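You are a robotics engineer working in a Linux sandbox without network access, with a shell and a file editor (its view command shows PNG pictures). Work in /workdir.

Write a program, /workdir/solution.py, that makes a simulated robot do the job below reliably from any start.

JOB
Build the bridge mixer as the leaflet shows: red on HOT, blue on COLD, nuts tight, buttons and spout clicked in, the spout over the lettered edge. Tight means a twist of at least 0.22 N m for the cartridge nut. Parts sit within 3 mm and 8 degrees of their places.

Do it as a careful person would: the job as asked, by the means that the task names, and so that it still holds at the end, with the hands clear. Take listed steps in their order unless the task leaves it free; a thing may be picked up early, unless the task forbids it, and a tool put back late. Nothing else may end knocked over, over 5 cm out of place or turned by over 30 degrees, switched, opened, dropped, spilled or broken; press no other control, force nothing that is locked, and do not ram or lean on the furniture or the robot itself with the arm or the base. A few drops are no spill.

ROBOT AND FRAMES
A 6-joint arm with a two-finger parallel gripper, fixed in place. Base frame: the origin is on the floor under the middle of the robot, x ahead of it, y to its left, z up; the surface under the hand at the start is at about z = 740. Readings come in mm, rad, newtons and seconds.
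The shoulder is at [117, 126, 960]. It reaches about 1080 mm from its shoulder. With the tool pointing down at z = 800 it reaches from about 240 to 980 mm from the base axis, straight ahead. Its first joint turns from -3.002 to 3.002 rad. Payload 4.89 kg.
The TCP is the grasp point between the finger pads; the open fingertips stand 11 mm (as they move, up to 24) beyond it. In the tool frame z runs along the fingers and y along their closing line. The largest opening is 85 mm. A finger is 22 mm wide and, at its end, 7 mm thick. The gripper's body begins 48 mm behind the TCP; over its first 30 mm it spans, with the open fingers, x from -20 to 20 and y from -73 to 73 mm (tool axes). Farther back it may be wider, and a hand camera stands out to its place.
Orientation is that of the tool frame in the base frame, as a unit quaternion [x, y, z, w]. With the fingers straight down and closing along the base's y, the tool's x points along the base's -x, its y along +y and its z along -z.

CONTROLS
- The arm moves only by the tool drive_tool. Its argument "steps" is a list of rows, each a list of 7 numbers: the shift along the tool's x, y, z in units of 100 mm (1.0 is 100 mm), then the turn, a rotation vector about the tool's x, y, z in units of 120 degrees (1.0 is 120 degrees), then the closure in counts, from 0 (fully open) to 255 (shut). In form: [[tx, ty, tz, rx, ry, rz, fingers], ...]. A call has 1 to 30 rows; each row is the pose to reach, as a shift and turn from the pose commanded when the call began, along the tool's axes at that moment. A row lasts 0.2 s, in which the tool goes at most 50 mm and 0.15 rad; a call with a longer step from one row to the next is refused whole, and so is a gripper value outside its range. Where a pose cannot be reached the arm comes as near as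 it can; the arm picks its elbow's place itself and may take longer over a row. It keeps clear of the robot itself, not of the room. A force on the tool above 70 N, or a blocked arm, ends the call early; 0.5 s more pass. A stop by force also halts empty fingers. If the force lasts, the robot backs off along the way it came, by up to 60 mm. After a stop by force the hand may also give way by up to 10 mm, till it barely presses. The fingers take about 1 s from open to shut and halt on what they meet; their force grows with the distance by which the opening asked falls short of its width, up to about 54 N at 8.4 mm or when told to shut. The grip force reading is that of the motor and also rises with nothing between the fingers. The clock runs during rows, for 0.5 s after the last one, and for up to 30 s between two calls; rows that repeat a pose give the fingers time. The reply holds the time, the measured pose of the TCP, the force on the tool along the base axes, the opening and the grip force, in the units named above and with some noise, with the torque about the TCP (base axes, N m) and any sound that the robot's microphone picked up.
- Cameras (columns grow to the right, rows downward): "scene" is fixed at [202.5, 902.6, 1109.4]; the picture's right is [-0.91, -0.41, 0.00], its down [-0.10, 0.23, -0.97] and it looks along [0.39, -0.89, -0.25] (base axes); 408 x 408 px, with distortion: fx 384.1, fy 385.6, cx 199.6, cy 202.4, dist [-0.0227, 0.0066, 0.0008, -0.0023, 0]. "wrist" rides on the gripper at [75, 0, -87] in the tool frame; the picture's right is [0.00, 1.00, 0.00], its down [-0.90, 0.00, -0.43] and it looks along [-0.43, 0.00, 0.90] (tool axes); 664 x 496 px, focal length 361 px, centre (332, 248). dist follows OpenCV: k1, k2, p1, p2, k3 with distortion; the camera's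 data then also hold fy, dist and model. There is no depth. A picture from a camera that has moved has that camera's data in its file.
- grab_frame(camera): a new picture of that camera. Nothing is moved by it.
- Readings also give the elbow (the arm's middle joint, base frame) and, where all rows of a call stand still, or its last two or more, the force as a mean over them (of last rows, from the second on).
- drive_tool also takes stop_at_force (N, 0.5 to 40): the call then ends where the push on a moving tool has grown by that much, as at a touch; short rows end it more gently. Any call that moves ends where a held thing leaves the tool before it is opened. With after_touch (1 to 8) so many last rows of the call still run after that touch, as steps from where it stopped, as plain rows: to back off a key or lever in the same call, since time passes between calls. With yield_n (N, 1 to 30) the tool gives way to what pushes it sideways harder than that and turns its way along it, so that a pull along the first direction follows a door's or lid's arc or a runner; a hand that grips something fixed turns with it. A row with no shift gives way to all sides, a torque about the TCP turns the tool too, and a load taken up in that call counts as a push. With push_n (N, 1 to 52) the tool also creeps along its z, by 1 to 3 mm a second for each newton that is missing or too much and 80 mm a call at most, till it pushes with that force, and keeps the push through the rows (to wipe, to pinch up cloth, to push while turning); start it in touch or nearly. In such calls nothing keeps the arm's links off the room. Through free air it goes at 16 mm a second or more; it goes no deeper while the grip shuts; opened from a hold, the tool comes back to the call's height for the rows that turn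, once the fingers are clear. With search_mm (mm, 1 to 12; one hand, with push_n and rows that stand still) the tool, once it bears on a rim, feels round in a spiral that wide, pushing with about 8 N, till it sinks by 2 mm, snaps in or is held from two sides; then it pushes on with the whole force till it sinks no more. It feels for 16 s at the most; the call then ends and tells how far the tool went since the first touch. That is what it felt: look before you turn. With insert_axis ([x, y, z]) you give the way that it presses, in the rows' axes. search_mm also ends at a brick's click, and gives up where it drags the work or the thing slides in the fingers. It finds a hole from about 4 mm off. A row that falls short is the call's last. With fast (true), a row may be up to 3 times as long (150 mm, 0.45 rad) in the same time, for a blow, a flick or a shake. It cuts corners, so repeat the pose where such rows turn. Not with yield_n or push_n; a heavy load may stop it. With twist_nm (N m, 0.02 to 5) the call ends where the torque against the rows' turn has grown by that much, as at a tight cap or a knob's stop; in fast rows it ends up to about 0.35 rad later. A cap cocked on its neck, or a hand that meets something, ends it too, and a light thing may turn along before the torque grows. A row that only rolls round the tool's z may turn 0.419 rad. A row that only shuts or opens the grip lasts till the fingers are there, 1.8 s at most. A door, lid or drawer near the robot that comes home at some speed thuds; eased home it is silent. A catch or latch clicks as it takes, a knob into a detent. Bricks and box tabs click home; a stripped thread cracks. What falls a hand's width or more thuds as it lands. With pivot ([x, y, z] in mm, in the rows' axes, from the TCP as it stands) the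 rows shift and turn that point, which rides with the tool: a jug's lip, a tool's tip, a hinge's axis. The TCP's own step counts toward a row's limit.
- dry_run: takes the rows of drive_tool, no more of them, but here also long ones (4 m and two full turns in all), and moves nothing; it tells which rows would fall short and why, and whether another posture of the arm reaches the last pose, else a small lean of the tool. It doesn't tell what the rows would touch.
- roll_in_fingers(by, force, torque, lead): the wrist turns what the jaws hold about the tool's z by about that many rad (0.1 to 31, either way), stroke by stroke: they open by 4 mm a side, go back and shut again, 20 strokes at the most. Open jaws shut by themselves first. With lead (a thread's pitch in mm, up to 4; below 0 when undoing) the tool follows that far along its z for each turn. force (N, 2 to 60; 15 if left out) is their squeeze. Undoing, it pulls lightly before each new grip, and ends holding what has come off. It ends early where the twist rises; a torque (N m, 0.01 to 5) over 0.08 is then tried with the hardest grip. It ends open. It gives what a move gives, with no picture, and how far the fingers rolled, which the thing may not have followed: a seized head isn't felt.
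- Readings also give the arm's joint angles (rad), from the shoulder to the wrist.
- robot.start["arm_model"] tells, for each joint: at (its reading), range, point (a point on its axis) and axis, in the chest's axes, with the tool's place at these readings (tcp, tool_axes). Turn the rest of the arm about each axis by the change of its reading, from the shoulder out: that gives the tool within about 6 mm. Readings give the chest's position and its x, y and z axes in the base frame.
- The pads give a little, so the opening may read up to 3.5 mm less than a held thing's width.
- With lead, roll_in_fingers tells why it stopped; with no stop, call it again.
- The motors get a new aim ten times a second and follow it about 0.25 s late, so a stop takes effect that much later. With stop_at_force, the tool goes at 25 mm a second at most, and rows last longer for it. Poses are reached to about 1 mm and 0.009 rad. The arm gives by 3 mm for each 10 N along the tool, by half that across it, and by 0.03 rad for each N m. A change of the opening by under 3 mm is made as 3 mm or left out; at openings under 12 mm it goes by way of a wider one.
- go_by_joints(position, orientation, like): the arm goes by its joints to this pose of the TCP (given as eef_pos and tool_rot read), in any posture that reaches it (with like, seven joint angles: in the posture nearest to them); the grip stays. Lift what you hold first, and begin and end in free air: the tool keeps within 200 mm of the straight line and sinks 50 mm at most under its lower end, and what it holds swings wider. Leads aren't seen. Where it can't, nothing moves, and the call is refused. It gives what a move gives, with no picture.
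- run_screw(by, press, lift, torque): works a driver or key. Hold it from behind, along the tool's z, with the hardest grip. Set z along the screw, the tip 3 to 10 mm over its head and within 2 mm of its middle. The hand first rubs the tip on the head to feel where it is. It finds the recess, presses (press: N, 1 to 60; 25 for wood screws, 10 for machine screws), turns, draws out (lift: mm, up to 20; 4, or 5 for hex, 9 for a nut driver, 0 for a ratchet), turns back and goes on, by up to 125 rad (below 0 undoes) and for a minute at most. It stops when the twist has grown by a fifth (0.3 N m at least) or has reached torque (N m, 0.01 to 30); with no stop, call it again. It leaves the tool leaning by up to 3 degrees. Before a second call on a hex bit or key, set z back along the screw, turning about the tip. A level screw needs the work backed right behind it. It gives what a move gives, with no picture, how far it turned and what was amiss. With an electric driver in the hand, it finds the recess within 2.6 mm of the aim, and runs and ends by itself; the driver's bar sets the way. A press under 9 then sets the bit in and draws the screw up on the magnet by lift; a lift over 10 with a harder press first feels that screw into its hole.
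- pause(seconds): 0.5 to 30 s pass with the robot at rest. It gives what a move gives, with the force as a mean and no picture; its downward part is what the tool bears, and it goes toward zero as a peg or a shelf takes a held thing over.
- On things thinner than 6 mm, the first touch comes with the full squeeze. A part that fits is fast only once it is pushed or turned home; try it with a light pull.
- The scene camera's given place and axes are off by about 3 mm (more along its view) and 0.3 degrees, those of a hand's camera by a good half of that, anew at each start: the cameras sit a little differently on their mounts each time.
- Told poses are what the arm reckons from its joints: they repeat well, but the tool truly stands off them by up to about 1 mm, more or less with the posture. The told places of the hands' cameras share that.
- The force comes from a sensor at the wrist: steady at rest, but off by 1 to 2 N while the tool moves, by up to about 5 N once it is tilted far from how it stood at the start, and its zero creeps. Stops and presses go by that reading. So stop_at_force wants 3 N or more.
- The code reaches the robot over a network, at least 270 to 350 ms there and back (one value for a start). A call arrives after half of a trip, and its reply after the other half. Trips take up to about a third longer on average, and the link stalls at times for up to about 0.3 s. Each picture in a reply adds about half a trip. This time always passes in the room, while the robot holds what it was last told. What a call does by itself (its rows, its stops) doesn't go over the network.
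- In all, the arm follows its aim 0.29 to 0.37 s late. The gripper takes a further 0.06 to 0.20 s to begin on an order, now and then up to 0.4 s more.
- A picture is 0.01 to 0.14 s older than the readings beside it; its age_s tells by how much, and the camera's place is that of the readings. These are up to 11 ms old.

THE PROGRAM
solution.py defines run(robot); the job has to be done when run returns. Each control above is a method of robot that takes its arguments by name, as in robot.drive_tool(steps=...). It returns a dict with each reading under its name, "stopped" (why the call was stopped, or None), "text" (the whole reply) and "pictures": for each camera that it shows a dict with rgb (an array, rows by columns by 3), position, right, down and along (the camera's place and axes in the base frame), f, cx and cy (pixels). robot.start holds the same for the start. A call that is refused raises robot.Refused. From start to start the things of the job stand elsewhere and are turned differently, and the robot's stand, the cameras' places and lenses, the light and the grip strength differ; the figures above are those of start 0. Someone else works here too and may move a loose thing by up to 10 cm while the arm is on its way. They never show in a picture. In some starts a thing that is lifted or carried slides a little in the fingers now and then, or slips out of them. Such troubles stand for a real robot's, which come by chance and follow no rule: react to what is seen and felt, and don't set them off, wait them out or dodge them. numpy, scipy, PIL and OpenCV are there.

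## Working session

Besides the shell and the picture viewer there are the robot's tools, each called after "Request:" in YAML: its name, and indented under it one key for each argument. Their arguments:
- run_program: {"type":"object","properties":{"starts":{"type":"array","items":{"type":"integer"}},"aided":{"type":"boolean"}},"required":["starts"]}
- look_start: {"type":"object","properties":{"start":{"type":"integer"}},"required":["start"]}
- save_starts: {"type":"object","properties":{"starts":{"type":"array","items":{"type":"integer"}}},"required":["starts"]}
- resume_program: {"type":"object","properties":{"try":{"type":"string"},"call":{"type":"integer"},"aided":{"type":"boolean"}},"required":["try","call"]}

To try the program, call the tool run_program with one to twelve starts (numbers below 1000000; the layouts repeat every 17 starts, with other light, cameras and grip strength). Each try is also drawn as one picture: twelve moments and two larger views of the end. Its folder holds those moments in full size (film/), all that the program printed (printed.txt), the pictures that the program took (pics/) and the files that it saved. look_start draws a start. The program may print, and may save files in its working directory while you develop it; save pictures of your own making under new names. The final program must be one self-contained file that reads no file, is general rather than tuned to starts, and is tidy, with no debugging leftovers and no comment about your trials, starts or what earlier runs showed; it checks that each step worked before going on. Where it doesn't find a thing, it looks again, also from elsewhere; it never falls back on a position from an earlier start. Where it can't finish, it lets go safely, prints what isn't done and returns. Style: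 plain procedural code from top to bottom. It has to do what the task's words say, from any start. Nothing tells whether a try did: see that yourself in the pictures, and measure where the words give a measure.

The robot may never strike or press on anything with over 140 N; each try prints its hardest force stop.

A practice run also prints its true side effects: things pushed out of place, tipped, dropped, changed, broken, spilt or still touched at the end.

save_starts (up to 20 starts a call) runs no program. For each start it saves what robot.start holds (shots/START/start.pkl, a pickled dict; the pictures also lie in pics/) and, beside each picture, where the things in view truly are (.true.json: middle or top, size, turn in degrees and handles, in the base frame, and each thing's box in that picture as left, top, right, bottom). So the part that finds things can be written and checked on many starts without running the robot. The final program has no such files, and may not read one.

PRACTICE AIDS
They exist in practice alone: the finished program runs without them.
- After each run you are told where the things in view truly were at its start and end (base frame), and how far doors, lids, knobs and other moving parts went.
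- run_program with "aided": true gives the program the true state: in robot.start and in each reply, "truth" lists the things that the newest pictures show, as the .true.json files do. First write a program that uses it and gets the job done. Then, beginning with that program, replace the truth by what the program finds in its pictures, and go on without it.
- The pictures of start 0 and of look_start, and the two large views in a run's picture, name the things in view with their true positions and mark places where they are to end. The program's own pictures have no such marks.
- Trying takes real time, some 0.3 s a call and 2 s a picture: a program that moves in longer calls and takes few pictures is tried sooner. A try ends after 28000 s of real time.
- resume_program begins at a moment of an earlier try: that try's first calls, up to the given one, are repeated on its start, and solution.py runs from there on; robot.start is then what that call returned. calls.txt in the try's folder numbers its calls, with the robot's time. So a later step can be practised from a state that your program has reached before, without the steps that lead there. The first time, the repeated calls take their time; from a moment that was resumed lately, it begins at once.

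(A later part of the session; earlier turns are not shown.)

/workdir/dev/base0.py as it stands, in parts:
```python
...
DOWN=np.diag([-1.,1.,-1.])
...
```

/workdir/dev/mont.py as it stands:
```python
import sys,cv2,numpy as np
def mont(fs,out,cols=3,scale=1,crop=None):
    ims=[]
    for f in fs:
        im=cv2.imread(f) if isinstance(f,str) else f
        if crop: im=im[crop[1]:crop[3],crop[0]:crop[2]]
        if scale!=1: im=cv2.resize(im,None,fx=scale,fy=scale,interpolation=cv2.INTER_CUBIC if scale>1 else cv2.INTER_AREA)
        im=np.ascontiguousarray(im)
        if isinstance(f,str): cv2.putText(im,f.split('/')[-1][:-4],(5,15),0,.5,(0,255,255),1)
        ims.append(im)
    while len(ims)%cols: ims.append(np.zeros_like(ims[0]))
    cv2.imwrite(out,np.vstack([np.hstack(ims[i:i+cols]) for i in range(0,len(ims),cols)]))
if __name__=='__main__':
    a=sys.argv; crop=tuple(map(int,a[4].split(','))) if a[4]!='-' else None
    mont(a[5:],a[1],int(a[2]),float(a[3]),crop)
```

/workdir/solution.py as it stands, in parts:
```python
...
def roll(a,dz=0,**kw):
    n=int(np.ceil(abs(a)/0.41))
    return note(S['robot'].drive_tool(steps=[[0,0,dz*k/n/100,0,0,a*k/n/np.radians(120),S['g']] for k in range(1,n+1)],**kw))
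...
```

View /tmp/a.png

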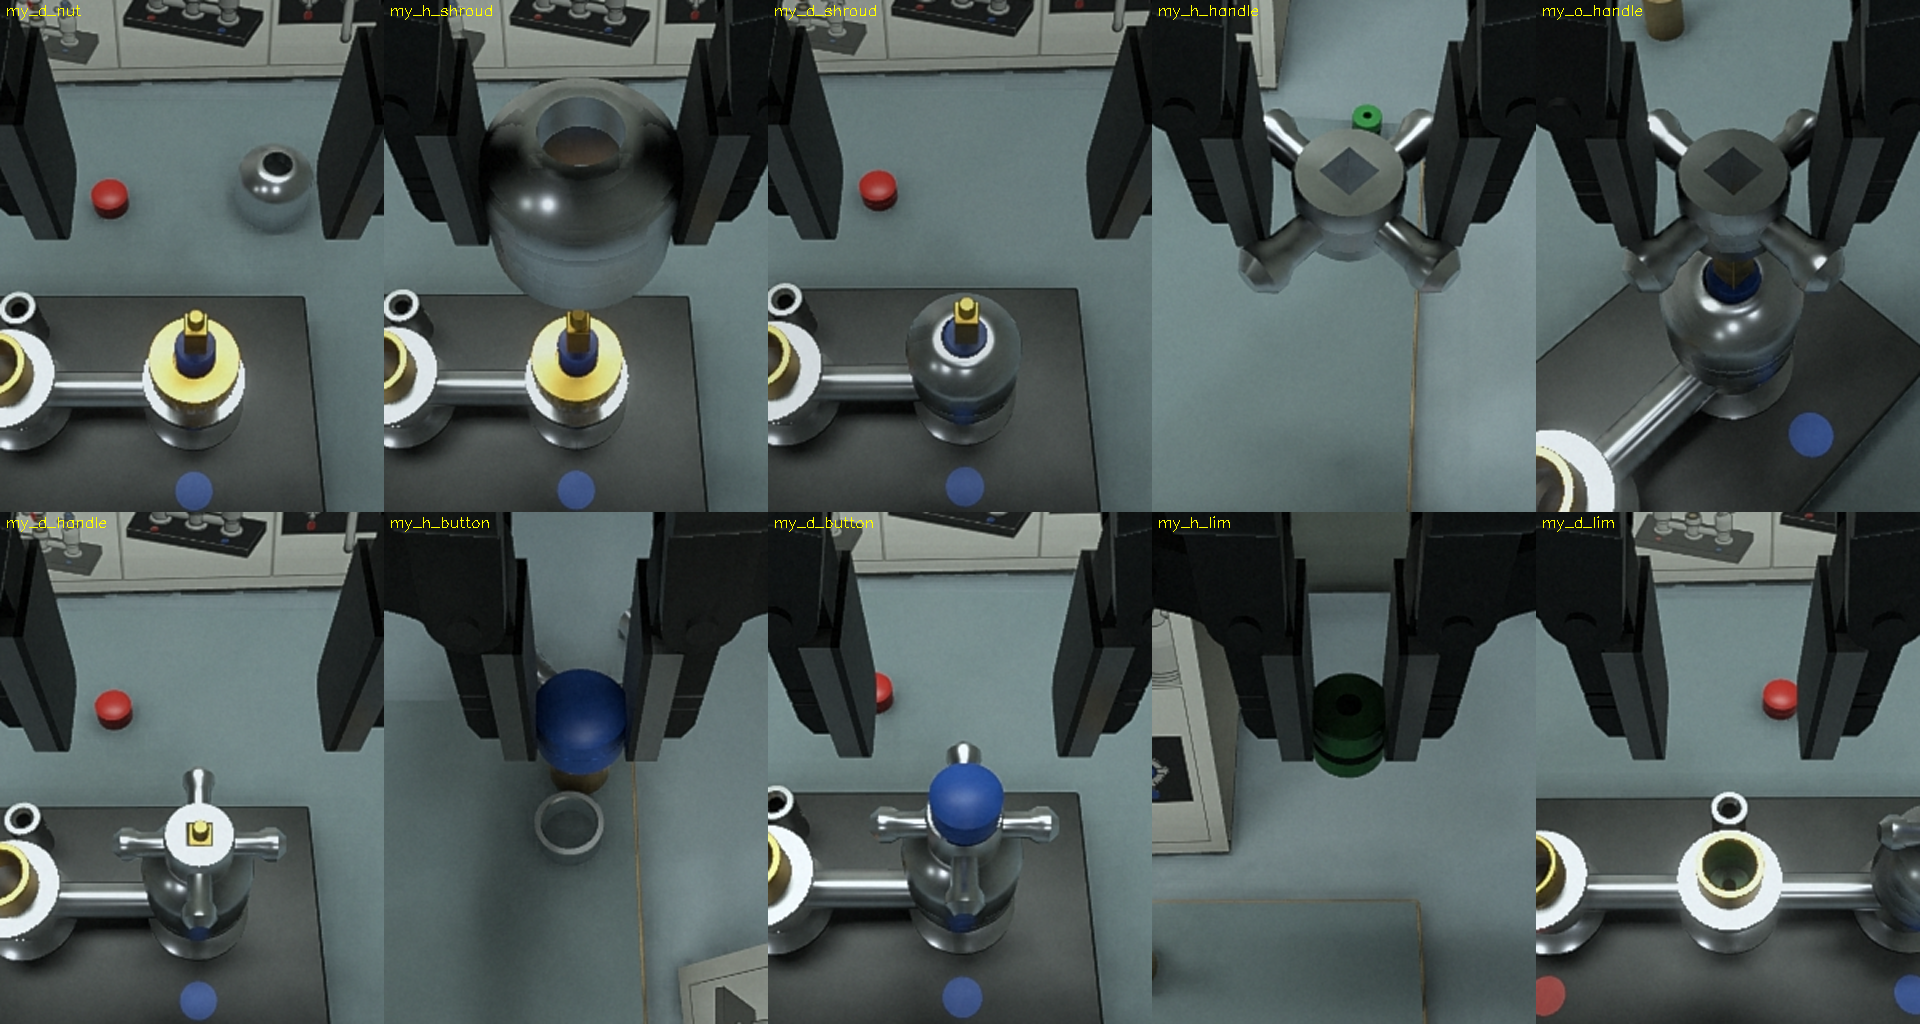

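```bash
cd /workdir
cat > dev/p1_models.py <<'E'
"""Assemble the bridge mixer with a wrist camera, edge models of the parts and force-guarded moves."""
from types import SimpleNamespace

import cv2
import numpy as np
from scipy import ndimage
from scipy.spatial import cKDTree
from scipy.spatial.transform import Rotation

X, Y, Z = np.eye(3)
PLAIN, BRASS, RED, BLUE, GREEN = range(5)


# ---------------------------------------------------------------- geometry (mm, rad)

def unit(v):
    return v / np.maximum(np.linalg.norm(v, axis=-1, keepdims=True), 1e-12)


def turn(axis, angle):
    return Rotation.from_rotvec(np.asarray(axis, float) * angle).as_matrix()


def rotvec(rotation):
    return Rotation.from_matrix(rotation).as_rotvec()


def swing(a, b):
    """The shortest rotation that takes direction a to direction b."""
    cross = np.cross(a, b)
    if np.linalg.norm(cross) < 1e-9:
        return np.eye(3) if a @ b > 0 else turn(X, np.pi)
    return turn(unit(cross), np.arctan2(np.linalg.norm(cross), a @ b))


def pose(position=(0, 0, 0), rotation=np.eye(3)):
    matrix = np.eye(4)
    matrix[:3, :3], matrix[:3, 3] = rotation, position
    return matrix


def apply(matrix, points):
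    return np.asarray(points, float) @ matrix[:3, :3].T + matrix[:3, 3]


def shifted(matrix, shift):
    return pose(matrix[:3, 3] + shift, matrix[:3, :3])


def tilt(matrix):
    """Angle between a part's axis and the vertical."""
    return np.arccos(np.clip(matrix[2, 2], -1, 1))


def grid(*axes):
    return np.stack(np.meshgrid(*axes, indexing="ij"), -1).reshape(-1, len(axes))


def span(low, high, step):
    """Evenly spread values, about a step apart and half a step inside the ends."""
    count = max(1, round(abs(high - low) / step))
    return low + (high - low) * (np.arange(count) + 0.5) / count


# ---------------------------------------------------------------- shapes
# A piece lists its sharp edges (point, tangent, outward), its hoops (centre, axis, radius and the
# surface's radial and axial normal), its skin (point, normal, colour) and a test for inner points.

EDGE_STEP, SKIN_STEP = 2.0, 3.0


def circle(radius, height, outward=(0, 1), centre=(0, 0)):
    return [[centre[0] + radius * np.cos(a), centre[1] + radius * np.sin(a), height, -np.sin(a), np.cos(a), 0,
             outward[0] * np.cos(a), outward[0] * np.sin(a), outward[1]]
            for a in span(0, 2 * np.pi, EDGE_STEP / radius)]


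def line(start, end, outward):
    start, end = np.array(start, float), np.array(end, float)
    return [[*(start + (end - start) * s), *unit(end - start), *unit(np.array(outward, float))]
            for s in span(0, 1, EDGE_STEP / np.linalg.norm(end - start))]


def marks(edges):
    """A piece that is only lines on another's surface."""
    return dict(edges=edges, hoops=[], skin=[], inside=lambda p: np.zeros(len(p), bool), frame=pose())


def lathe(profile, colour=PLAIN, frame=pose(), sharp=True):
    """A turned piece; the (radius, height) profile runs out along the bottom and back along the top."""
    corners = np.array(profile, float)
    ends = np.roll(corners, -1, 0)
    normals = unit(ends - corners)[:, ::-1] * [1, -1]
    edges, hoops, skin = [], [], []
    for start, end, normal, before in zip(corners, ends, normals, np.roll(normals, 1, 0)):
        if sharp and start[0] > 0 and normal @ before < 0.6:
            edges += circle(*start, unit(normal + before))
        if start[0] + end[0] == 0:
            continue
        length = np.linalg.norm(end - start)
        if normal[0] > 0.2:
            hoops += [[0, 0, z, *Z, r, *normal] for r, z in start + np.outer(span(0, 1, EDGE_STEP / length), end - start)]
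        for r, z in start + np.outer(span(0, 1, SKIN_STEP / length), end - start):
            skin += [[*e[:3], *e[6:], colour] for e in circle(r, z, normal)[::2]]
    section = np.zeros((8 * int(corners[:, 1].max()) + 24, 8 * int(corners[:, 0].max()) + 16), np.uint8)
    cv2.fillPoly(section, [np.round(corners * 8 + [0, 8]).astype(np.int32)], 1)

    def inside(p):
        rows = np.clip(np.round(p[:, 2] * 8 + 8).astype(int), 0, section.shape[0] - 1)
        columns = np.clip(np.round(np.hypot(p[:, 0], p[:, 1]) * 8).astype(int), 0, section.shape[1] - 1)
        return section[rows, columns] > 0
    return dict(edges=edges, hoops=hoops, skin=skin, inside=inside, frame=frame)


def rod(radius, low, high, colour=PLAIN, frame=pose(), sharp=True):
    return lathe([(0, low), (radius, low), (radius, high), (0, high)], colour, frame, sharp)


def tube(bore, radius, low, high, colour=PLAIN, frame=pose()):
    return lathe([(bore, low), (radius, low), (radius, high), (bore, high)], colour, frame)


def block(half, centre, colour=PLAIN):
    half = np.array(half, float)
    edges, skin = [], []
    for k in range(3):
        along, u, v = np.roll(np.eye(3), -k, 0)
        for a, b in grid((-1, 1), (-1, 1)):
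            outward = a * u + b * v
            edges += line((outward - along) * half, (outward + along) * half, outward)
        for side, a, b in grid((-1, 1), *(span(-h, h, 2 * SKIN_STEP) for h in (u @ half, v @ half))):
            skin.append([*(side * along * half + a * u + b * v), *(side * along), colour])
    return dict(edges=edges, hoops=[], skin=skin, inside=lambda p: (abs(p) < half).all(1), frame=pose(centre))


def shape(*pieces, cell=0.7):
    """Join pieces into one model, with a voxel grid that tells what hides what."""
    def gather(key, width, directions):
        parts = []
        for piece in pieces:
            rows = np.array(piece[key], float).reshape(-1, width)
            rows[:, :3] = apply(piece["frame"], rows[:, :3])
            for k in directions:
                rows[:, k:k + 3] = rows[:, k:k + 3] @ piece["frame"][:3, :3].T
            parts.append(rows)
        return np.vstack(parts)

    def inside(points):
        return np.any([p["inside"](apply(np.linalg.inv(p["frame"]), points)) for p in pieces], 0)
    edges, hoops, skin = gather("edges", 9, (3, 6)), gather("hoops", 9, (3,)), gather("skin", 7, (3,))
    skin = skin[~inside(skin[:, :3] + 0.4 * skin[:, 3:6])]
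    edges = edges[~inside(edges[:, :3] + 0.4 * edges[:, 6:])]
    low, high = skin[:, :3].min(0) - 3, skin[:, :3].max(0) + 3
    axes = [np.arange(a, b, cell) for a, b in zip(low, high)]
    solid = np.array([inside(grid([x], *axes[1:])).reshape(len(axes[1]), -1) for x in axes[0]])
    return SimpleNamespace(edges=edges, hoops=hoops, skin=skin, solid=solid, low=low, cell=cell,
                           middle=(low + high) / 2, radius=np.linalg.norm(skin[:, :3] - (low + high) / 2, axis=1).max())


def cartridge(colour):
    return shape(rod(9.5, 0, 26, colour), rod(12.5, 26, 28, BRASS), rod(7.5, 28, 46, colour),
                 block((4, 4, 9), (0, 0, 55), BRASS), rod(2.5, 64, 70, BRASS))


def button(colour):
    return shape(lathe([(0, 7), (2.7, 7), (2.7, 0), (10.5, 0), (10.5, 10.5), (6, 12.3), (0, 13)], colour))


def handle():
    profile = [(0, 10), (4, 10), (3.4, 17), (3.6, 20), (5, 24), (4.8, 26.5), (3, 29), (0, 29)]
    arms = [lathe(profile, frame=pose((0, 0, 9), swing(Z, way)), sharp=False) for way in (X, Y, -X, -Y)]
    square = [line(4.3 * (a + b) + z * Z, 4.3 * (a - b) + z * Z, (z - 9) * Z)
              for a, b in ((X, Y), (Y, X), (-X, Y), (-Y, X)) for z in (0, 18)]
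    return shape(rod(11, 0, 18), marks(sum(square, [])), *arms)


BEND, BEND_HEIGHT, PIPE = 45.0, 81.0, 9.0


def spout():
    bend = [rod(PIPE, 0, 4.6, sharp=False,
                frame=pose((-BEND, 0, BEND_HEIGHT), turn(Y, -a)) @ pose((BEND, 0, -2.3)))
            for a in span(0, np.pi, 4 / BEND)]
    return shape(rod(9.5, 0, 24, BRASS), marks(circle(9.5, 7, (1, 0)) + circle(9.5, 14, (1, 0))),
                 lathe([(0, 24), (18, 24), (18, 26), (PIPE + 1, 30), (0, 30)]), rod(PIPE, 30, BEND_HEIGHT, sharp=False),
                 *bend, rod(10, 0, 12, frame=pose((-2 * BEND, 0, BEND_HEIGHT - 12))), cell=1.0)


SPACING, PLATE, SHOULDER, NECK, GUIDE_X, GUIDE_TOP, DOT_X = 78.0, 18.0, 58.0, 74.0, 33.0, 60.0, -38.0


def mixer_base():
    pieces = [block((55, 135, PLATE / 2), (0, 0, PLATE / 2)), tube(3, 7.5, PLATE, GUIDE_TOP, frame=pose((GUIDE_X, 0, 0))),
              rod(8, 0, 2 * SPACING, frame=pose((0, -SPACING, 42), swing(Z, Y)), sharp=False)]
    for y, bore in ((SPACING, 11), (0, 10), (-SPACING, 11)):
        pieces += [lathe([(0, PLATE), (23, PLATE), (23, PLATE + 1), (16, PLATE + 5), (16, SHOULDER - 3), (21, SHOULDER - 3),
                          (21, SHOULDER), (0, SHOULDER)], frame=pose((0, y, 0))),
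                   tube(bore, 13.5, SHOULDER, NECK, BRASS, pose((0, y, 0)))]
    dots = circle(8, PLATE, centre=(DOT_X, SPACING)) + circle(8, PLATE, centre=(DOT_X, -SPACING))
    return shape(*pieces, marks(dots), cell=1.5)


def build_shapes():
    return {
        "red cartridge": cartridge(RED),
        "blue cartridge": cartridge(BLUE),
        "nut": shape(lathe([(14, 0), (17, 0), (17, 16), (8, 16), (8, 13), (14, 13)], BRASS)),
        "shroud": shape(lathe([(18.5, 0), (21, 0), (21, 22), (19.5, 26.5), (15, 31), (10, 34), (8, 34), (8, 26), (18.5, 24)])),
        "handle": handle(),
        "red button": button(RED),
        "blue button": button(BLUE),
        "limiter": shape(tube(2.7, 9, 0, 17, GREEN), marks(circle(9, 5.5, (1, 0)) + circle(9, 8.5, (1, 0)))),
        "ring": shape(tube(14.5, 18, 0, 16)),
        "lift rod": shape(rod(2.5, 0, 65), lathe([(0, 65), (7, 65), (7, 81), (5, 83), (0, 83)])),
        "spout": spout(),
        "base": mixer_base(),
    }


E
cat > dev/p2_vision.py <<'E'
# ---------------------------------------------------------------- pictures

def finger_reach(width):
    """How far the fingertips stand beyond the TCP at this opening."""
    return np.sqrt(57.5 ** 2 - (width / 2 - 5.5) ** 2) - 33


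def hand_boxes(width):
    """The hand as boxes (low corner, high corner) in the tool frame, fingertips first."""
    gap, tip = width / 2, finger_reach(width)
    finger = [((-11, gap, tip - 38), (11, gap + 7.5, tip)),
              ((-8, gap, tip - 22), (8, gap + 14, tip - 3)),
              ((-14, gap + 3, tip - 48), (14, gap + 24, tip - 22)),
              ((-20, min(gap + 3, 12), -50), (20, gap + 28, tip - 38)),
              ((-20, gap + 3, -78), (20, max(gap + 34, 64), tip - 44))]
    mirrored = [((a[0], -b[1], a[2]), (b[0], -a[1], b[2])) for a, b in finger]
    body = [((-20, -45, -78), (20, 45, -48)), ((-40, -45, -150), (40, 45, -78))]
    return np.array([box for pair in zip(finger, mirrored) for box in pair] + body, float)


def project(view, points):
    """Pixels and depths of points in the base frame."""
    local = (points - view.camera[:3, 3]) @ view.camera[:3, :3]
    depth = np.maximum(local[..., 2], 1.0)
    return view.centre + view.focal * local[..., :2] / depth[..., None], depth


def on_plane(view, pixels, height):
    """Where the rays through these pixels meet a level plane."""
    pixels = np.atleast_2d(pixels)
    rays = np.c_[(pixels - view.centre) / view.focal, np.ones(len(pixels))] @ view.camera[:3, :3].T
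    return view.camera[:3, 3] + rays * ((height - view.camera[2, 3]) / np.minimum(rays[:, 2:], -1e-6))


def lookup(image, pixels):
    """Nearest samples of an image; pixels outside it give its border."""
    pixels = np.rint(pixels).astype(int)
    return image[pixels[..., 1].clip(0, image.shape[0] - 1), pixels[..., 0].clip(0, image.shape[1] - 1)]


def colour_classes(rgb):
    """Label each pixel as brass, red, blue, green or plain, after taking out the colour cast."""
    smooth = cv2.GaussianBlur(rgb.astype(np.float32), (0, 0), 0.8) + 4
    lit = smooth[smooth.sum(2) > np.percentile(smooth.sum(2), 40)]
    cast = np.clip(np.median(lit / lit.mean(1, keepdims=True), 0), 0.8, 1.2)
    red, green, blue = np.moveaxis(np.log(smooth / cast), 2, 0)
    classes = np.zeros(red.shape, np.uint8)
    classes[(green - blue > 0.33) & (red - green > 0.08)] = BRASS
    classes[(red - green > 0.45) & (red - green > 1.6 * (green - blue))] = RED
    classes[(blue - green > 0.24) & (blue - red > 0.4)] = BLUE
    classes[(green - red > 0.2) & (green - blue > 0.25)] = GREEN
    return classes


def make_view(picture, tool, width, mount_error):
    """A picture with its camera, its edge field, its colours and the part that the hand leaves free."""
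    rgb, focal = picture["rgb"], picture["f"]
    centre = np.array([picture["cx"], picture["cy"]]) - 0.5
    if picture.get("dist") is not None:
        lens = np.array([[focal, 0, centre[0]], [0, picture.get("fy", focal), centre[1]], [0, 0, 1]])
        ideal = np.array([[focal, 0, centre[0]], [0, focal, centre[1]], [0, 0, 1]])
        rgb = cv2.undistort(rgb, lens, np.array(picture["dist"], float), None, ideal)
    axes = np.array([picture[key] for key in ("right", "down", "along")], float).T
    told = pose(picture["position"], Rotation.from_matrix(axes).as_matrix())
    view = SimpleNamespace(rgb=rgb, focal=focal, centre=centre, camera=told @ mount_error, tool=tool,
                           colours=colour_classes(rgb))
    view.tone = cv2.GaussianBlur(np.log(rgb.astype(np.float32) + 25), (0, 0), 0.8)
    dx, dy = (cv2.Sobel(view.tone, cv2.CV_32F, a, 1 - a, scale=1 / 8) for a in (1, 0))
    energy = (dx * dx + dy * dy).mean(2)
    view.faint = max(2.5 * np.sqrt(np.median(energy)), 0.012)
    free = np.zeros(rgb.shape[:2], np.uint8)
    free[3:-3, 3:-3] = 1
    for low, high in hand_boxes(width):
        corners = project(view, apply(tool, grid(*zip(low, high))))[0]
        cv2.fillConvexPoly(free, cv2.convexHull(np.rint(corners.clip(-3000, 3000)).astype(np.int32)), 0)
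    view.free = cv2.erode(free, np.ones((5, 5), np.uint8)) > 0
    scale = view.free / (energy + view.faint ** 2)
    view.field = np.dstack([(dx * dx - dy * dy).mean(2) * scale, (2 * dx * dy).mean(2) * scale]).astype(np.float32)
    return view


# ---------------------------------------------------------------- fitting a shape to pictures

def unhidden(model, points, outward, eye):
    """Which points of a model the model itself does not hide from the eye."""
    steps = np.geomspace(0.6, 2 * model.radius, 22)[:, None, None]
    cells = (points + 1.1 * model.cell * outward - model.low + steps * unit(eye - points)) / model.cell + 0.5
    cells = np.clip(cells.astype(int), 0, np.array(model.solid.shape) - 1)
    return ~model.solid[cells[..., 0], cells[..., 1], cells[..., 2]].any(0)


def outline(model, where, view):
    """Visible edge and silhouette points of a model: base-frame points, pixels and picture normals."""
    eye = apply(np.linalg.inv(where), view.camera[:3, 3])
    centres, axes, (radius, radial, axial) = model.hoops[:, :3], model.hoops[:, 3:6], model.hoops[:, 6:].T
    height = ((eye - centres) * axes).sum(1)
    toward = eye - centres - height[:, None] * axes
    cosine = (radial * radius - axial * height) / np.maximum(radial * np.linalg.norm(toward, axis=1), 1e-9)
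    toward, found = unit(toward), [model.edges]
    for side in (-1, 1):
        out = toward * cosine[:, None] + side * np.cross(axes, toward) * np.sqrt(1 - np.minimum(cosine ** 2, 1))[:, None]
        points, normals = centres + radius[:, None] * out, radial[:, None] * out + axial[:, None] * axes
        found.append(np.c_[points, unit(np.cross(normals, eye - points)), normals][abs(cosine) < 1])
    edges = np.vstack(found)
    edges = edges[unhidden(model, edges[:, :3], edges[:, 6:], eye)]
    points = apply(where, edges[:, :3])
    pixels, depth = project(view, points)
    along = project(view, points + edges[:, 3:6] @ where[:3, :3].T)[0] - pixels
    keep = np.linalg.norm(along, axis=1) * depth > 0.3 * view.focal
    return points[keep], pixels[keep], unit(along[keep])[:, ::-1] * [1, -1]


def painted(model, where, view):
    """Pixels and colours of the visible skin of a model."""
    eye = apply(np.linalg.inv(where), view.camera[:3, 3])
    skin = model.skin[(unit(eye - model.skin[:, :3]) * model.skin[:, 3:6]).sum(1) > 0.35]
    skin = skin[unhidden(model, skin[:, :3], skin[:, 3:6], eye)]
    return project(view, apply(where, skin[:, :3]))[0], skin[:, 6].astype(int)


def edge_offsets(view, pixels, normals, reach):
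    """For each outline point: the distance along its normal to the picture's edge, and that edge's weight."""
    steps = np.arange(-reach - 1.5, reach + 1.6, 0.5)
    spots = (pixels[:, None] + normals[:, None] * steps[:, None]).astype(np.float32)
    tone = cv2.remap(view.tone, spots, None, cv2.INTER_LINEAR, borderMode=cv2.BORDER_REPLICATE)
    slope = np.sqrt(((tone[:, 2:] - tone[:, :-2]) ** 2).mean(2))
    left, middle, right, steps = slope[:, :-2], slope[:, 1:-1], slope[:, 2:], steps[2:-2]
    facing = (lookup(view.field, spots[:, 2:-2]) * doubled(normals)[:, None]).sum(2).clip(0)
    merit = ((middle >= left) & (middle > right)) * facing * np.sqrt(middle) * np.exp(-(steps / reach) ** 2)
    rows, best = np.arange(len(pixels)), merit.argmax(1)
    left, middle, right = left[rows, best], middle[rows, best], right[rows, best]
    offsets = steps[best] + (0.25 * (right - left) / np.maximum(2 * middle - left - right, 1e-9)).clip(-0.5, 0.5)
    return offsets, facing[rows, best] * (merit[rows, best] > 0)


def doubled(normals):
    """Edge directions in the form in which the edge field holds them: at twice their angle."""
    return np.c_[normals[:, 0] ** 2 - normals[:, 1] ** 2, 2 * normals[:, 0] * normals[:, 1]]


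def edge_equations(model, where, view, reach):
    """Outline points, pixel shift per mm of their motion, the shifts wanted, and their weights."""
    points, pixels, normals = outline(model, where, view)
    keep = lookup(view.free, pixels)
    if keep.sum() < 4:
        return np.zeros((0, 3)), np.zeros((0, 3)), np.zeros(0), np.zeros(0)
    points, pixels, normals = points[keep], pixels[keep], normals[keep]
    offsets, weights = edge_offsets(view, pixels, normals, reach)
    slope = np.c_[view.focal * normals, -((pixels - view.centre) * normals).sum(1)] / project(view, points)[1][:, None]
    return points, slope @ view.camera[:3, :3].T, offsets, weights


def solve(rows, offsets, weights, prior, pull, reach):
    """A robust least-squares step, drawn toward pull with the stiffness matrix prior."""
    step = np.zeros(rows.shape[1])
    for width in (reach, reach / 2, reach / 4):
        trust = weights / (1 + ((offsets - rows @ step) / width) ** 2) ** 2
        step = np.linalg.solve((rows.T * trust) @ rows + prior, (rows.T * trust) @ offsets + prior @ pull)
    return step


def nudged(where, step, pivot):
    rotation = turn(step[3:], 1)
    return pose(pivot + step[:3] + rotation @ (where[:3, 3] - pivot), rotation @ where[:3, :3])


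def refine(model, where, views, reaches=(5, 4, 3, 2, 2), slack=(8, 8, 8, 0.3, 0.3, 0.3), axes=np.eye(3)):
    """Pull a pose onto the pictures' edges; slack is how far it may shift and turn along the axes."""
    frame = np.kron(np.eye(2), axes)
    prior = frame @ np.diag(np.array(slack, float) ** -2) @ frame.T
    gone = np.zeros(6)
    for reach in reaches:
        pivot = apply(where, model.middle)
        points, slopes, offsets, weights = map(np.concatenate, zip(*(edge_equations(model, where, v, reach) for v in views)))
        step = solve(np.c_[slopes, np.cross(points - pivot, slopes)], offsets, weights, prior, -gone, reach)
        where, gone = nudged(where, step, pivot), gone + step
    return where


def match(model, where, views):
    """How well a pose explains the pictures: the share of its outline found, and of its colours."""
    edges, colours = [np.zeros(0)], [np.zeros(0)]
    for view in views:
        _, _, offsets, weights = edge_equations(model, where, view, 2)
        edges.append(weights * np.exp(-offsets ** 2 / 1.5))
        pixels, wanted = painted(model, where, view)
        colours.append((lookup(view.colours, pixels) == wanted)[lookup(view.free, pixels)])
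    edges, colours = np.concatenate(edges), np.concatenate(colours)
    return edges.sum() / (len(edges) + 5), colours.sum() / max(len(colours), 1)


E
cat > dev/dv.py <<'E'
import sys,pickle,glob,json,time,os
import numpy as np, cv2
def load_src(parts):
    src=''.join(open('/workdir/dev/'+p).read() for p in parts)
    g={}; exec(compile(src,'src','exec'),g); return g
def overlay(g,view,items,centre=None,half=60,scale=4,mask=False):
    if centre is None: centre=g['project'](view,g['apply'](items[0][1],items[0][0].middle))[0]
    c=np.rint(centre).astype(int); im=view.rgb[...,::-1].copy()
    if mask: im[~view.free]=im[~view.free]//2+[60,0,60]
    im=cv2.copyMakeBorder(im,1000,1000,1000,1000,0)
    c=c.clip(-500,1000)
    im=im[c[1]+1000-half:c[1]+1000+half,c[0]+1000-half:c[0]+1000+half]
    im=cv2.resize(im,None,fx=scale,fy=scale,interpolation=cv2.INTER_CUBIC)
    for m,T in items:
        _,px,n=g['outline'](m,T,view)
        for p in (px-c+half+0.5)*scale-0.5: cv2.circle(im,tuple(np.rint(p*16).astype(int)),14,(255,0,255),-1,cv2.LINE_AA,4)
    return im
def sheet(ims,out,cols):
    ims=list(ims); h=max(i.shape[0] for i in ims); w=max(i.shape[1] for i in ims)
    ims=[cv2.copyMakeBorder(i,0,h-i.shape[0],0,w-i.shape[1],0) for i in ims]
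    while len(ims)%cols: ims.append(np.zeros_like(ims[0]))
    cv2.imwrite(out,np.vstack([np.hstack(ims[i:i+cols]) for i in range(0,len(ims),cols)]))
E
cat > /tmp/t1.py <<'E'
sys_path=__import__('sys').path.insert(0,'/workdir/dev')
from dv import *
g=load_src(['p1_models.py','p2_vision.py']); globals().update({k:v for k,v in g.items() if k[0]!='_'})
t=time.time(); M=build_shapes(); print(time.time()-t,{k:(len(m.edges),len(m.hoops),len(m.skin)) for k,m in M.items()})
def V(run,n,w=85,err=np.eye(4)):
    p,t,R=pickle.load(open(f'/workdir/runs/{run}_start0/{n}.pkl','rb')); return make_view(p,pose(t,R),w,err)
names=['hot_top','mid_top','cold_top','hot_obl','mid_obl','cold_obl','base_top','base_front','base_back','base_side']
t=time.time(); vs=[V('003',n) for n in names]; print(time.time()-t,[v.faint for v in vs])
T=pose((610,-15,752)); m=M['base']
for reach in (8,6,5,4,3,3,2,2,2):
    rows=[];off=[];ws=[]
    piv=apply(T,m.middle)
    for v in vs:
        p,s,o,w=edge_equations(m,T,v,reach); Rc=v.camera[:3,:3]
        rows.append(np.c_[s,np.cross(p-piv,s),-s@Rc,-np.cross(p-v.camera[:3,3],s)@Rc]);off.append(o);ws.append(w)
    st=solve(np.vstack(rows),np.concatenate(off),np.concatenate(ws),np.diag(np.array([10,10,10,.1,.1,.1,2,2,2,.005,.005,.005])**-2.),np.zeros(12),reach)
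    T=nudged(T,st[:6],piv); E=pose(st[6:9],turn(st[9:],1))
    for v in vs: v.camera=v.camera@E
    err=E if reach==8 else err@E
print(T[:3,3],np.degrees(rotvec(T[:3,:3])),err[:3,3],np.degrees(rotvec(err[:3,:3])),match(m,T,vs))
pickle.dump(err,open('/tmp/err0.pkl','wb'))
sheet([overlay(g,vs[i],[(m,T)],half=165,scale=3,mask=True) for i in (1,4,7,8)],'/tmp/a.png',2)
E
python3 /tmp/t1.py
```

```text
1.1118249893188477 {'red cartridge': (192, 26, 329), 'blue cartridge': (192, 26, 329), 'nut': (244, 8, 356), 'shroud': (232, 19, 790), 'handle': (102, 53, 330), 'red button': (82, 7, 147), 'blue button': (82, 7, 147), 'limiter': (128, 8, 146), 'ring': (206, 8, 312), 'lift rod': (30, 41, 171), 'spout': (266, 119, 1609), 'base': (2018, 192, 4855)}
0.6536235809326172 [np.float32(0.018329158), np.float32(0.019459333), np.float32(0.01953288), np.float32(0.02408246), np.float32(0.023367282), np.float32(0.020369606), np.float32(0.017943995), np.float32(0.021321353), np.float32(0.02072023), np.float32(0.01900444)]
[610.10145554 -15.41658444 754.5993676 ] [ 0.01264771  0.13106943 -0.10643223] [0.74909679 0.64944342 0.55854226] [-0.00924316 -0.02144424  0.21581059] (np.float64(0.5088275593236153), np.float64(0.9435091358812734))
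```

View /tmp/a.png

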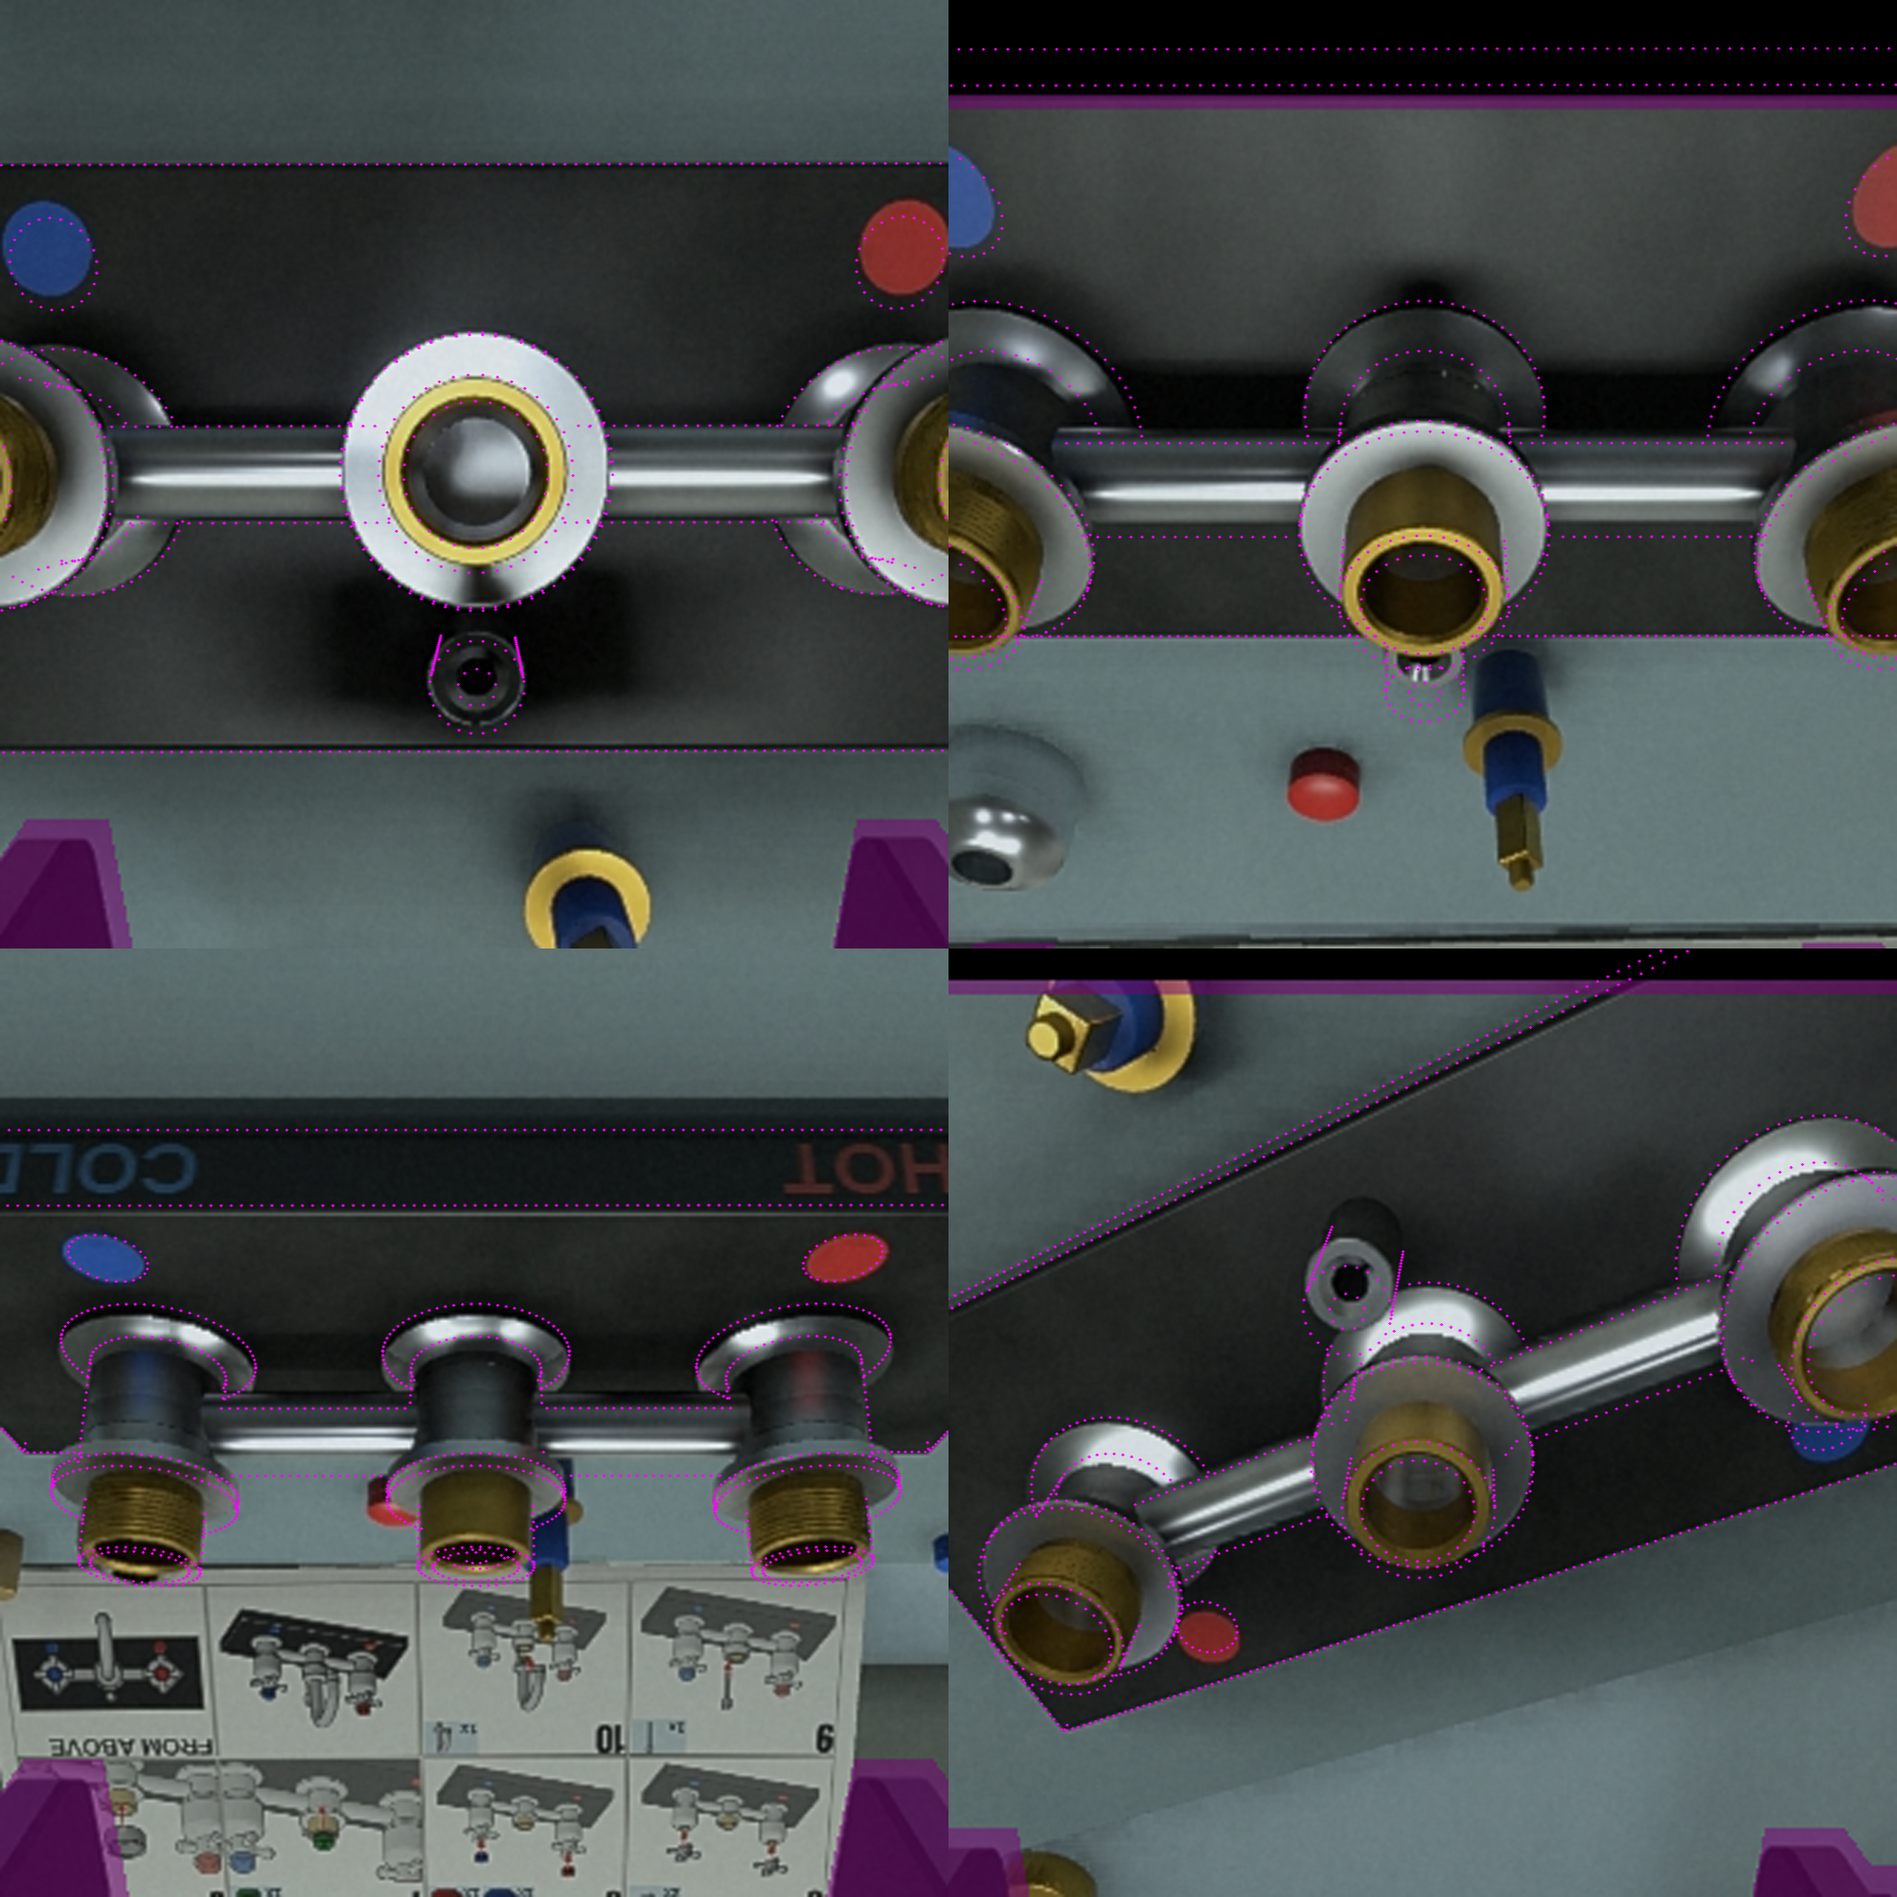

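```bash
cd /workdir; cat >> dev/dv.py <<'E'
def fit_dims(g,build,par,groups,calib=False,iters=(6,4,3,2,2),slack=(8,8,8,.3,.3,.3),sig=3):
    """groups: list of [T,views,slack]; fits the params (dict) and poses."""
    from scipy.spatial import cKDTree
    keys=list(par); par=dict(par); err=np.eye(4); p0=dict(par)
    for reach in iters:
        m=build(**par); ms=[build(**{**par,k:par[k]+0.2}) for k in keys]
        n=len(keys)+6*len(groups)+6; rows=[];off=[];ws=[]
        for gi,G in enumerate(groups):
            T=G[0]; piv=T[:3,3]
            for v in G[1]:
                P,px,nr=g['outline'](m,T,v); k=g['lookup'](v.free,px); px,nr=px[k],nr[k]
                p,s,o,w=g['edge_equations'](m,T,v,reach)
                if not len(o): continue
                J=np.zeros((len(o),n))
                for j,m2 in enumerate(ms):
                    P2,px2,nr2=g['outline'](m2,T,v)
                    d,i=cKDTree(np.c_[P2,3*g['doubled'](nr2)]).query(np.c_[p,3*g['doubled'](nr)])
                    x=((px2[i]-px)*g['unit'](nr+nr2[i]*np.sign((nr*nr2[i]).sum(1))[:,None])).sum(1)/0.2
                    J[:,j]=np.where((d<1.6)&(abs(x)<6),x,0)
                a=len(keys)+6*gi; J[:,a:a+6]=np.c_[s,np.cross(p-piv,s)]
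                Rc=v.camera[:3,:3]; J[:,-6:]=np.c_[-s@Rc,-np.cross(p-v.camera[:3,3],s)@Rc]
                rows.append(J);off.append(o);ws.append(w)
        pr=[sig/10]*len(keys)+sum([list(G[2]) for G in groups],[])+([2,2,2,.005,.005,.005] if calib else [1e-6]*6)
        st=g['solve'](np.vstack(rows),np.concatenate(off),np.concatenate(ws),np.diag(np.array(pr)**-2.),np.zeros(n),reach)
        for j,k in enumerate(keys): par[k]+=st[j]
        E=g['pose'](st[-6:-3],g['turn'](st[-3:],1)); err=err@E; seen=set()
        for gi,G in enumerate(groups):
            a=len(keys)+6*gi; G[0]=g['nudged'](G[0],st[a:a+6],G[0][:3,3].copy())
            for v in G[1]:
                if id(v) not in seen: v.camera=v.camera@E; seen.add(id(v))
    m=build(**par)
    print({k:round(float(v),2) for k,v in par.items()})
    for G in groups: print('  ',G[0][:3,3].round(2),np.degrees(g['rotvec'](G[0][:3,:3])).round(1),np.round(g['match'](m,G[0],G[1]),2))
    return m,err
E
cat > /tmp/hd.py <<'E'
__import__('sys').path.insert(0,'/workdir/dev')
from dv import *
g=load_src(['p1_models.py','p2_vision.py']); globals().update({k:v for k,v in g.items() if k[0]!='_'})
def V(run,n,w=85,err=np.eye(4)):
    p,t,R=pickle.load(open(f'/workdir/runs/{run}_start0/{n}.pkl','rb')); return make_view(p,pose(t,R),w,err)
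E
cat /tmp/hd.py > /tmp/t1.py; cat >> /tmp/t1.py <<'E'
names=['hot_top','mid_top','cold_top','hot_obl','mid_obl','cold_obl','base_top','base_front','base_back','base_side']
vs=[V('003',n,err=pickle.load(open('/tmp/err0.pkl','rb'))) for n in names]
def build(hx,hy,PL,gx,gr,gb,gt,br,bz,sp,fr,cr,pr,SH,nr,b1,b2,NK,dx,dr):
    pieces = [block((hx, hy, PL / 2), (0, 0, PL / 2)), tube(gb, gr, PL, gt, frame=pose((gx, 0, 0))),
              rod(br, 0, 2 * 78, frame=pose((0, -78, bz), swing(Z, Y)), sharp=False)]
    for y, bore in ((sp, b1), (0, b2), (-sp, b1)):
        pieces += [lathe([(0, PL), (fr, PL), (fr, PL + 1), (cr+2, PL + 3),(cr,PL+6), (cr, SH - 7), (pr, SH - 2),
                          (pr, SH), (0, SH)], frame=pose((0, y, 0))),
                   tube(bore, nr, SH, NK, BRASS, pose((0, y, 0)))]
    dots = circle(dr, PL, centre=(dx, sp)) + circle(dr, PL, centre=(dx, -sp))
    return shape(*pieces, marks(dots), cell=1.5)
G=[[pose((610,-15.3,752)),vs,(5,5,5,.1,.1,.1)]]
m,err=fit_dims(g,build,dict(hx=55,hy=135,PL=22,gx=32,gr=7.5,gb=4.5,gt=58,br=8,bz=42,sp=78,fr=22.5,cr=15.5,pr=21,SH=58,nr=13.4,b1=11,b2=10.3,NK=74,dx=-40,dr=8),G,True,(4,3,3,2,2))
err=pickle.load(open('/tmp/err0.pkl','rb'))@err; print(err[:3,3],np.degrees(rotvec(err[:3,:3]))); pickle.dump(err,open('/tmp/err1.pkl','wb'))
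sheet([overlay(g,vs[i],[(m,G[0][0])],half=140,scale=3) for i in (7,8)],'/tmp/a.png',2)
E
time python3 /tmp/t1.py
```

```text
{'hx': 54.46, 'hy': 134.22, 'PL': 22.62, 'gx': 32.38, 'gr': 6.67, 'gb': 3.93, 'gt': 57.36, 'br': 7.23, 'bz': 42.38, 'sp': 78.02, 'fr': 22.65, 'cr': 15.31, 'pr': 20.92, 'SH': 58.67, 'nr': 12.95, 'b1': 11.32, 'b2': 10.44, 'NK': 74.94, 'dx': -39.82, 'dr': 8.11}
   [609.97 -15.4  750.95] [-0.   0.1 -0.1] [0.67 0.94]
[0.93791984 0.25333519 1.05836568] [-0.0827004  -0.0502787   0.20576392]
real	0m26.996s
user	0m27.562s
sys	0m0.160s
```

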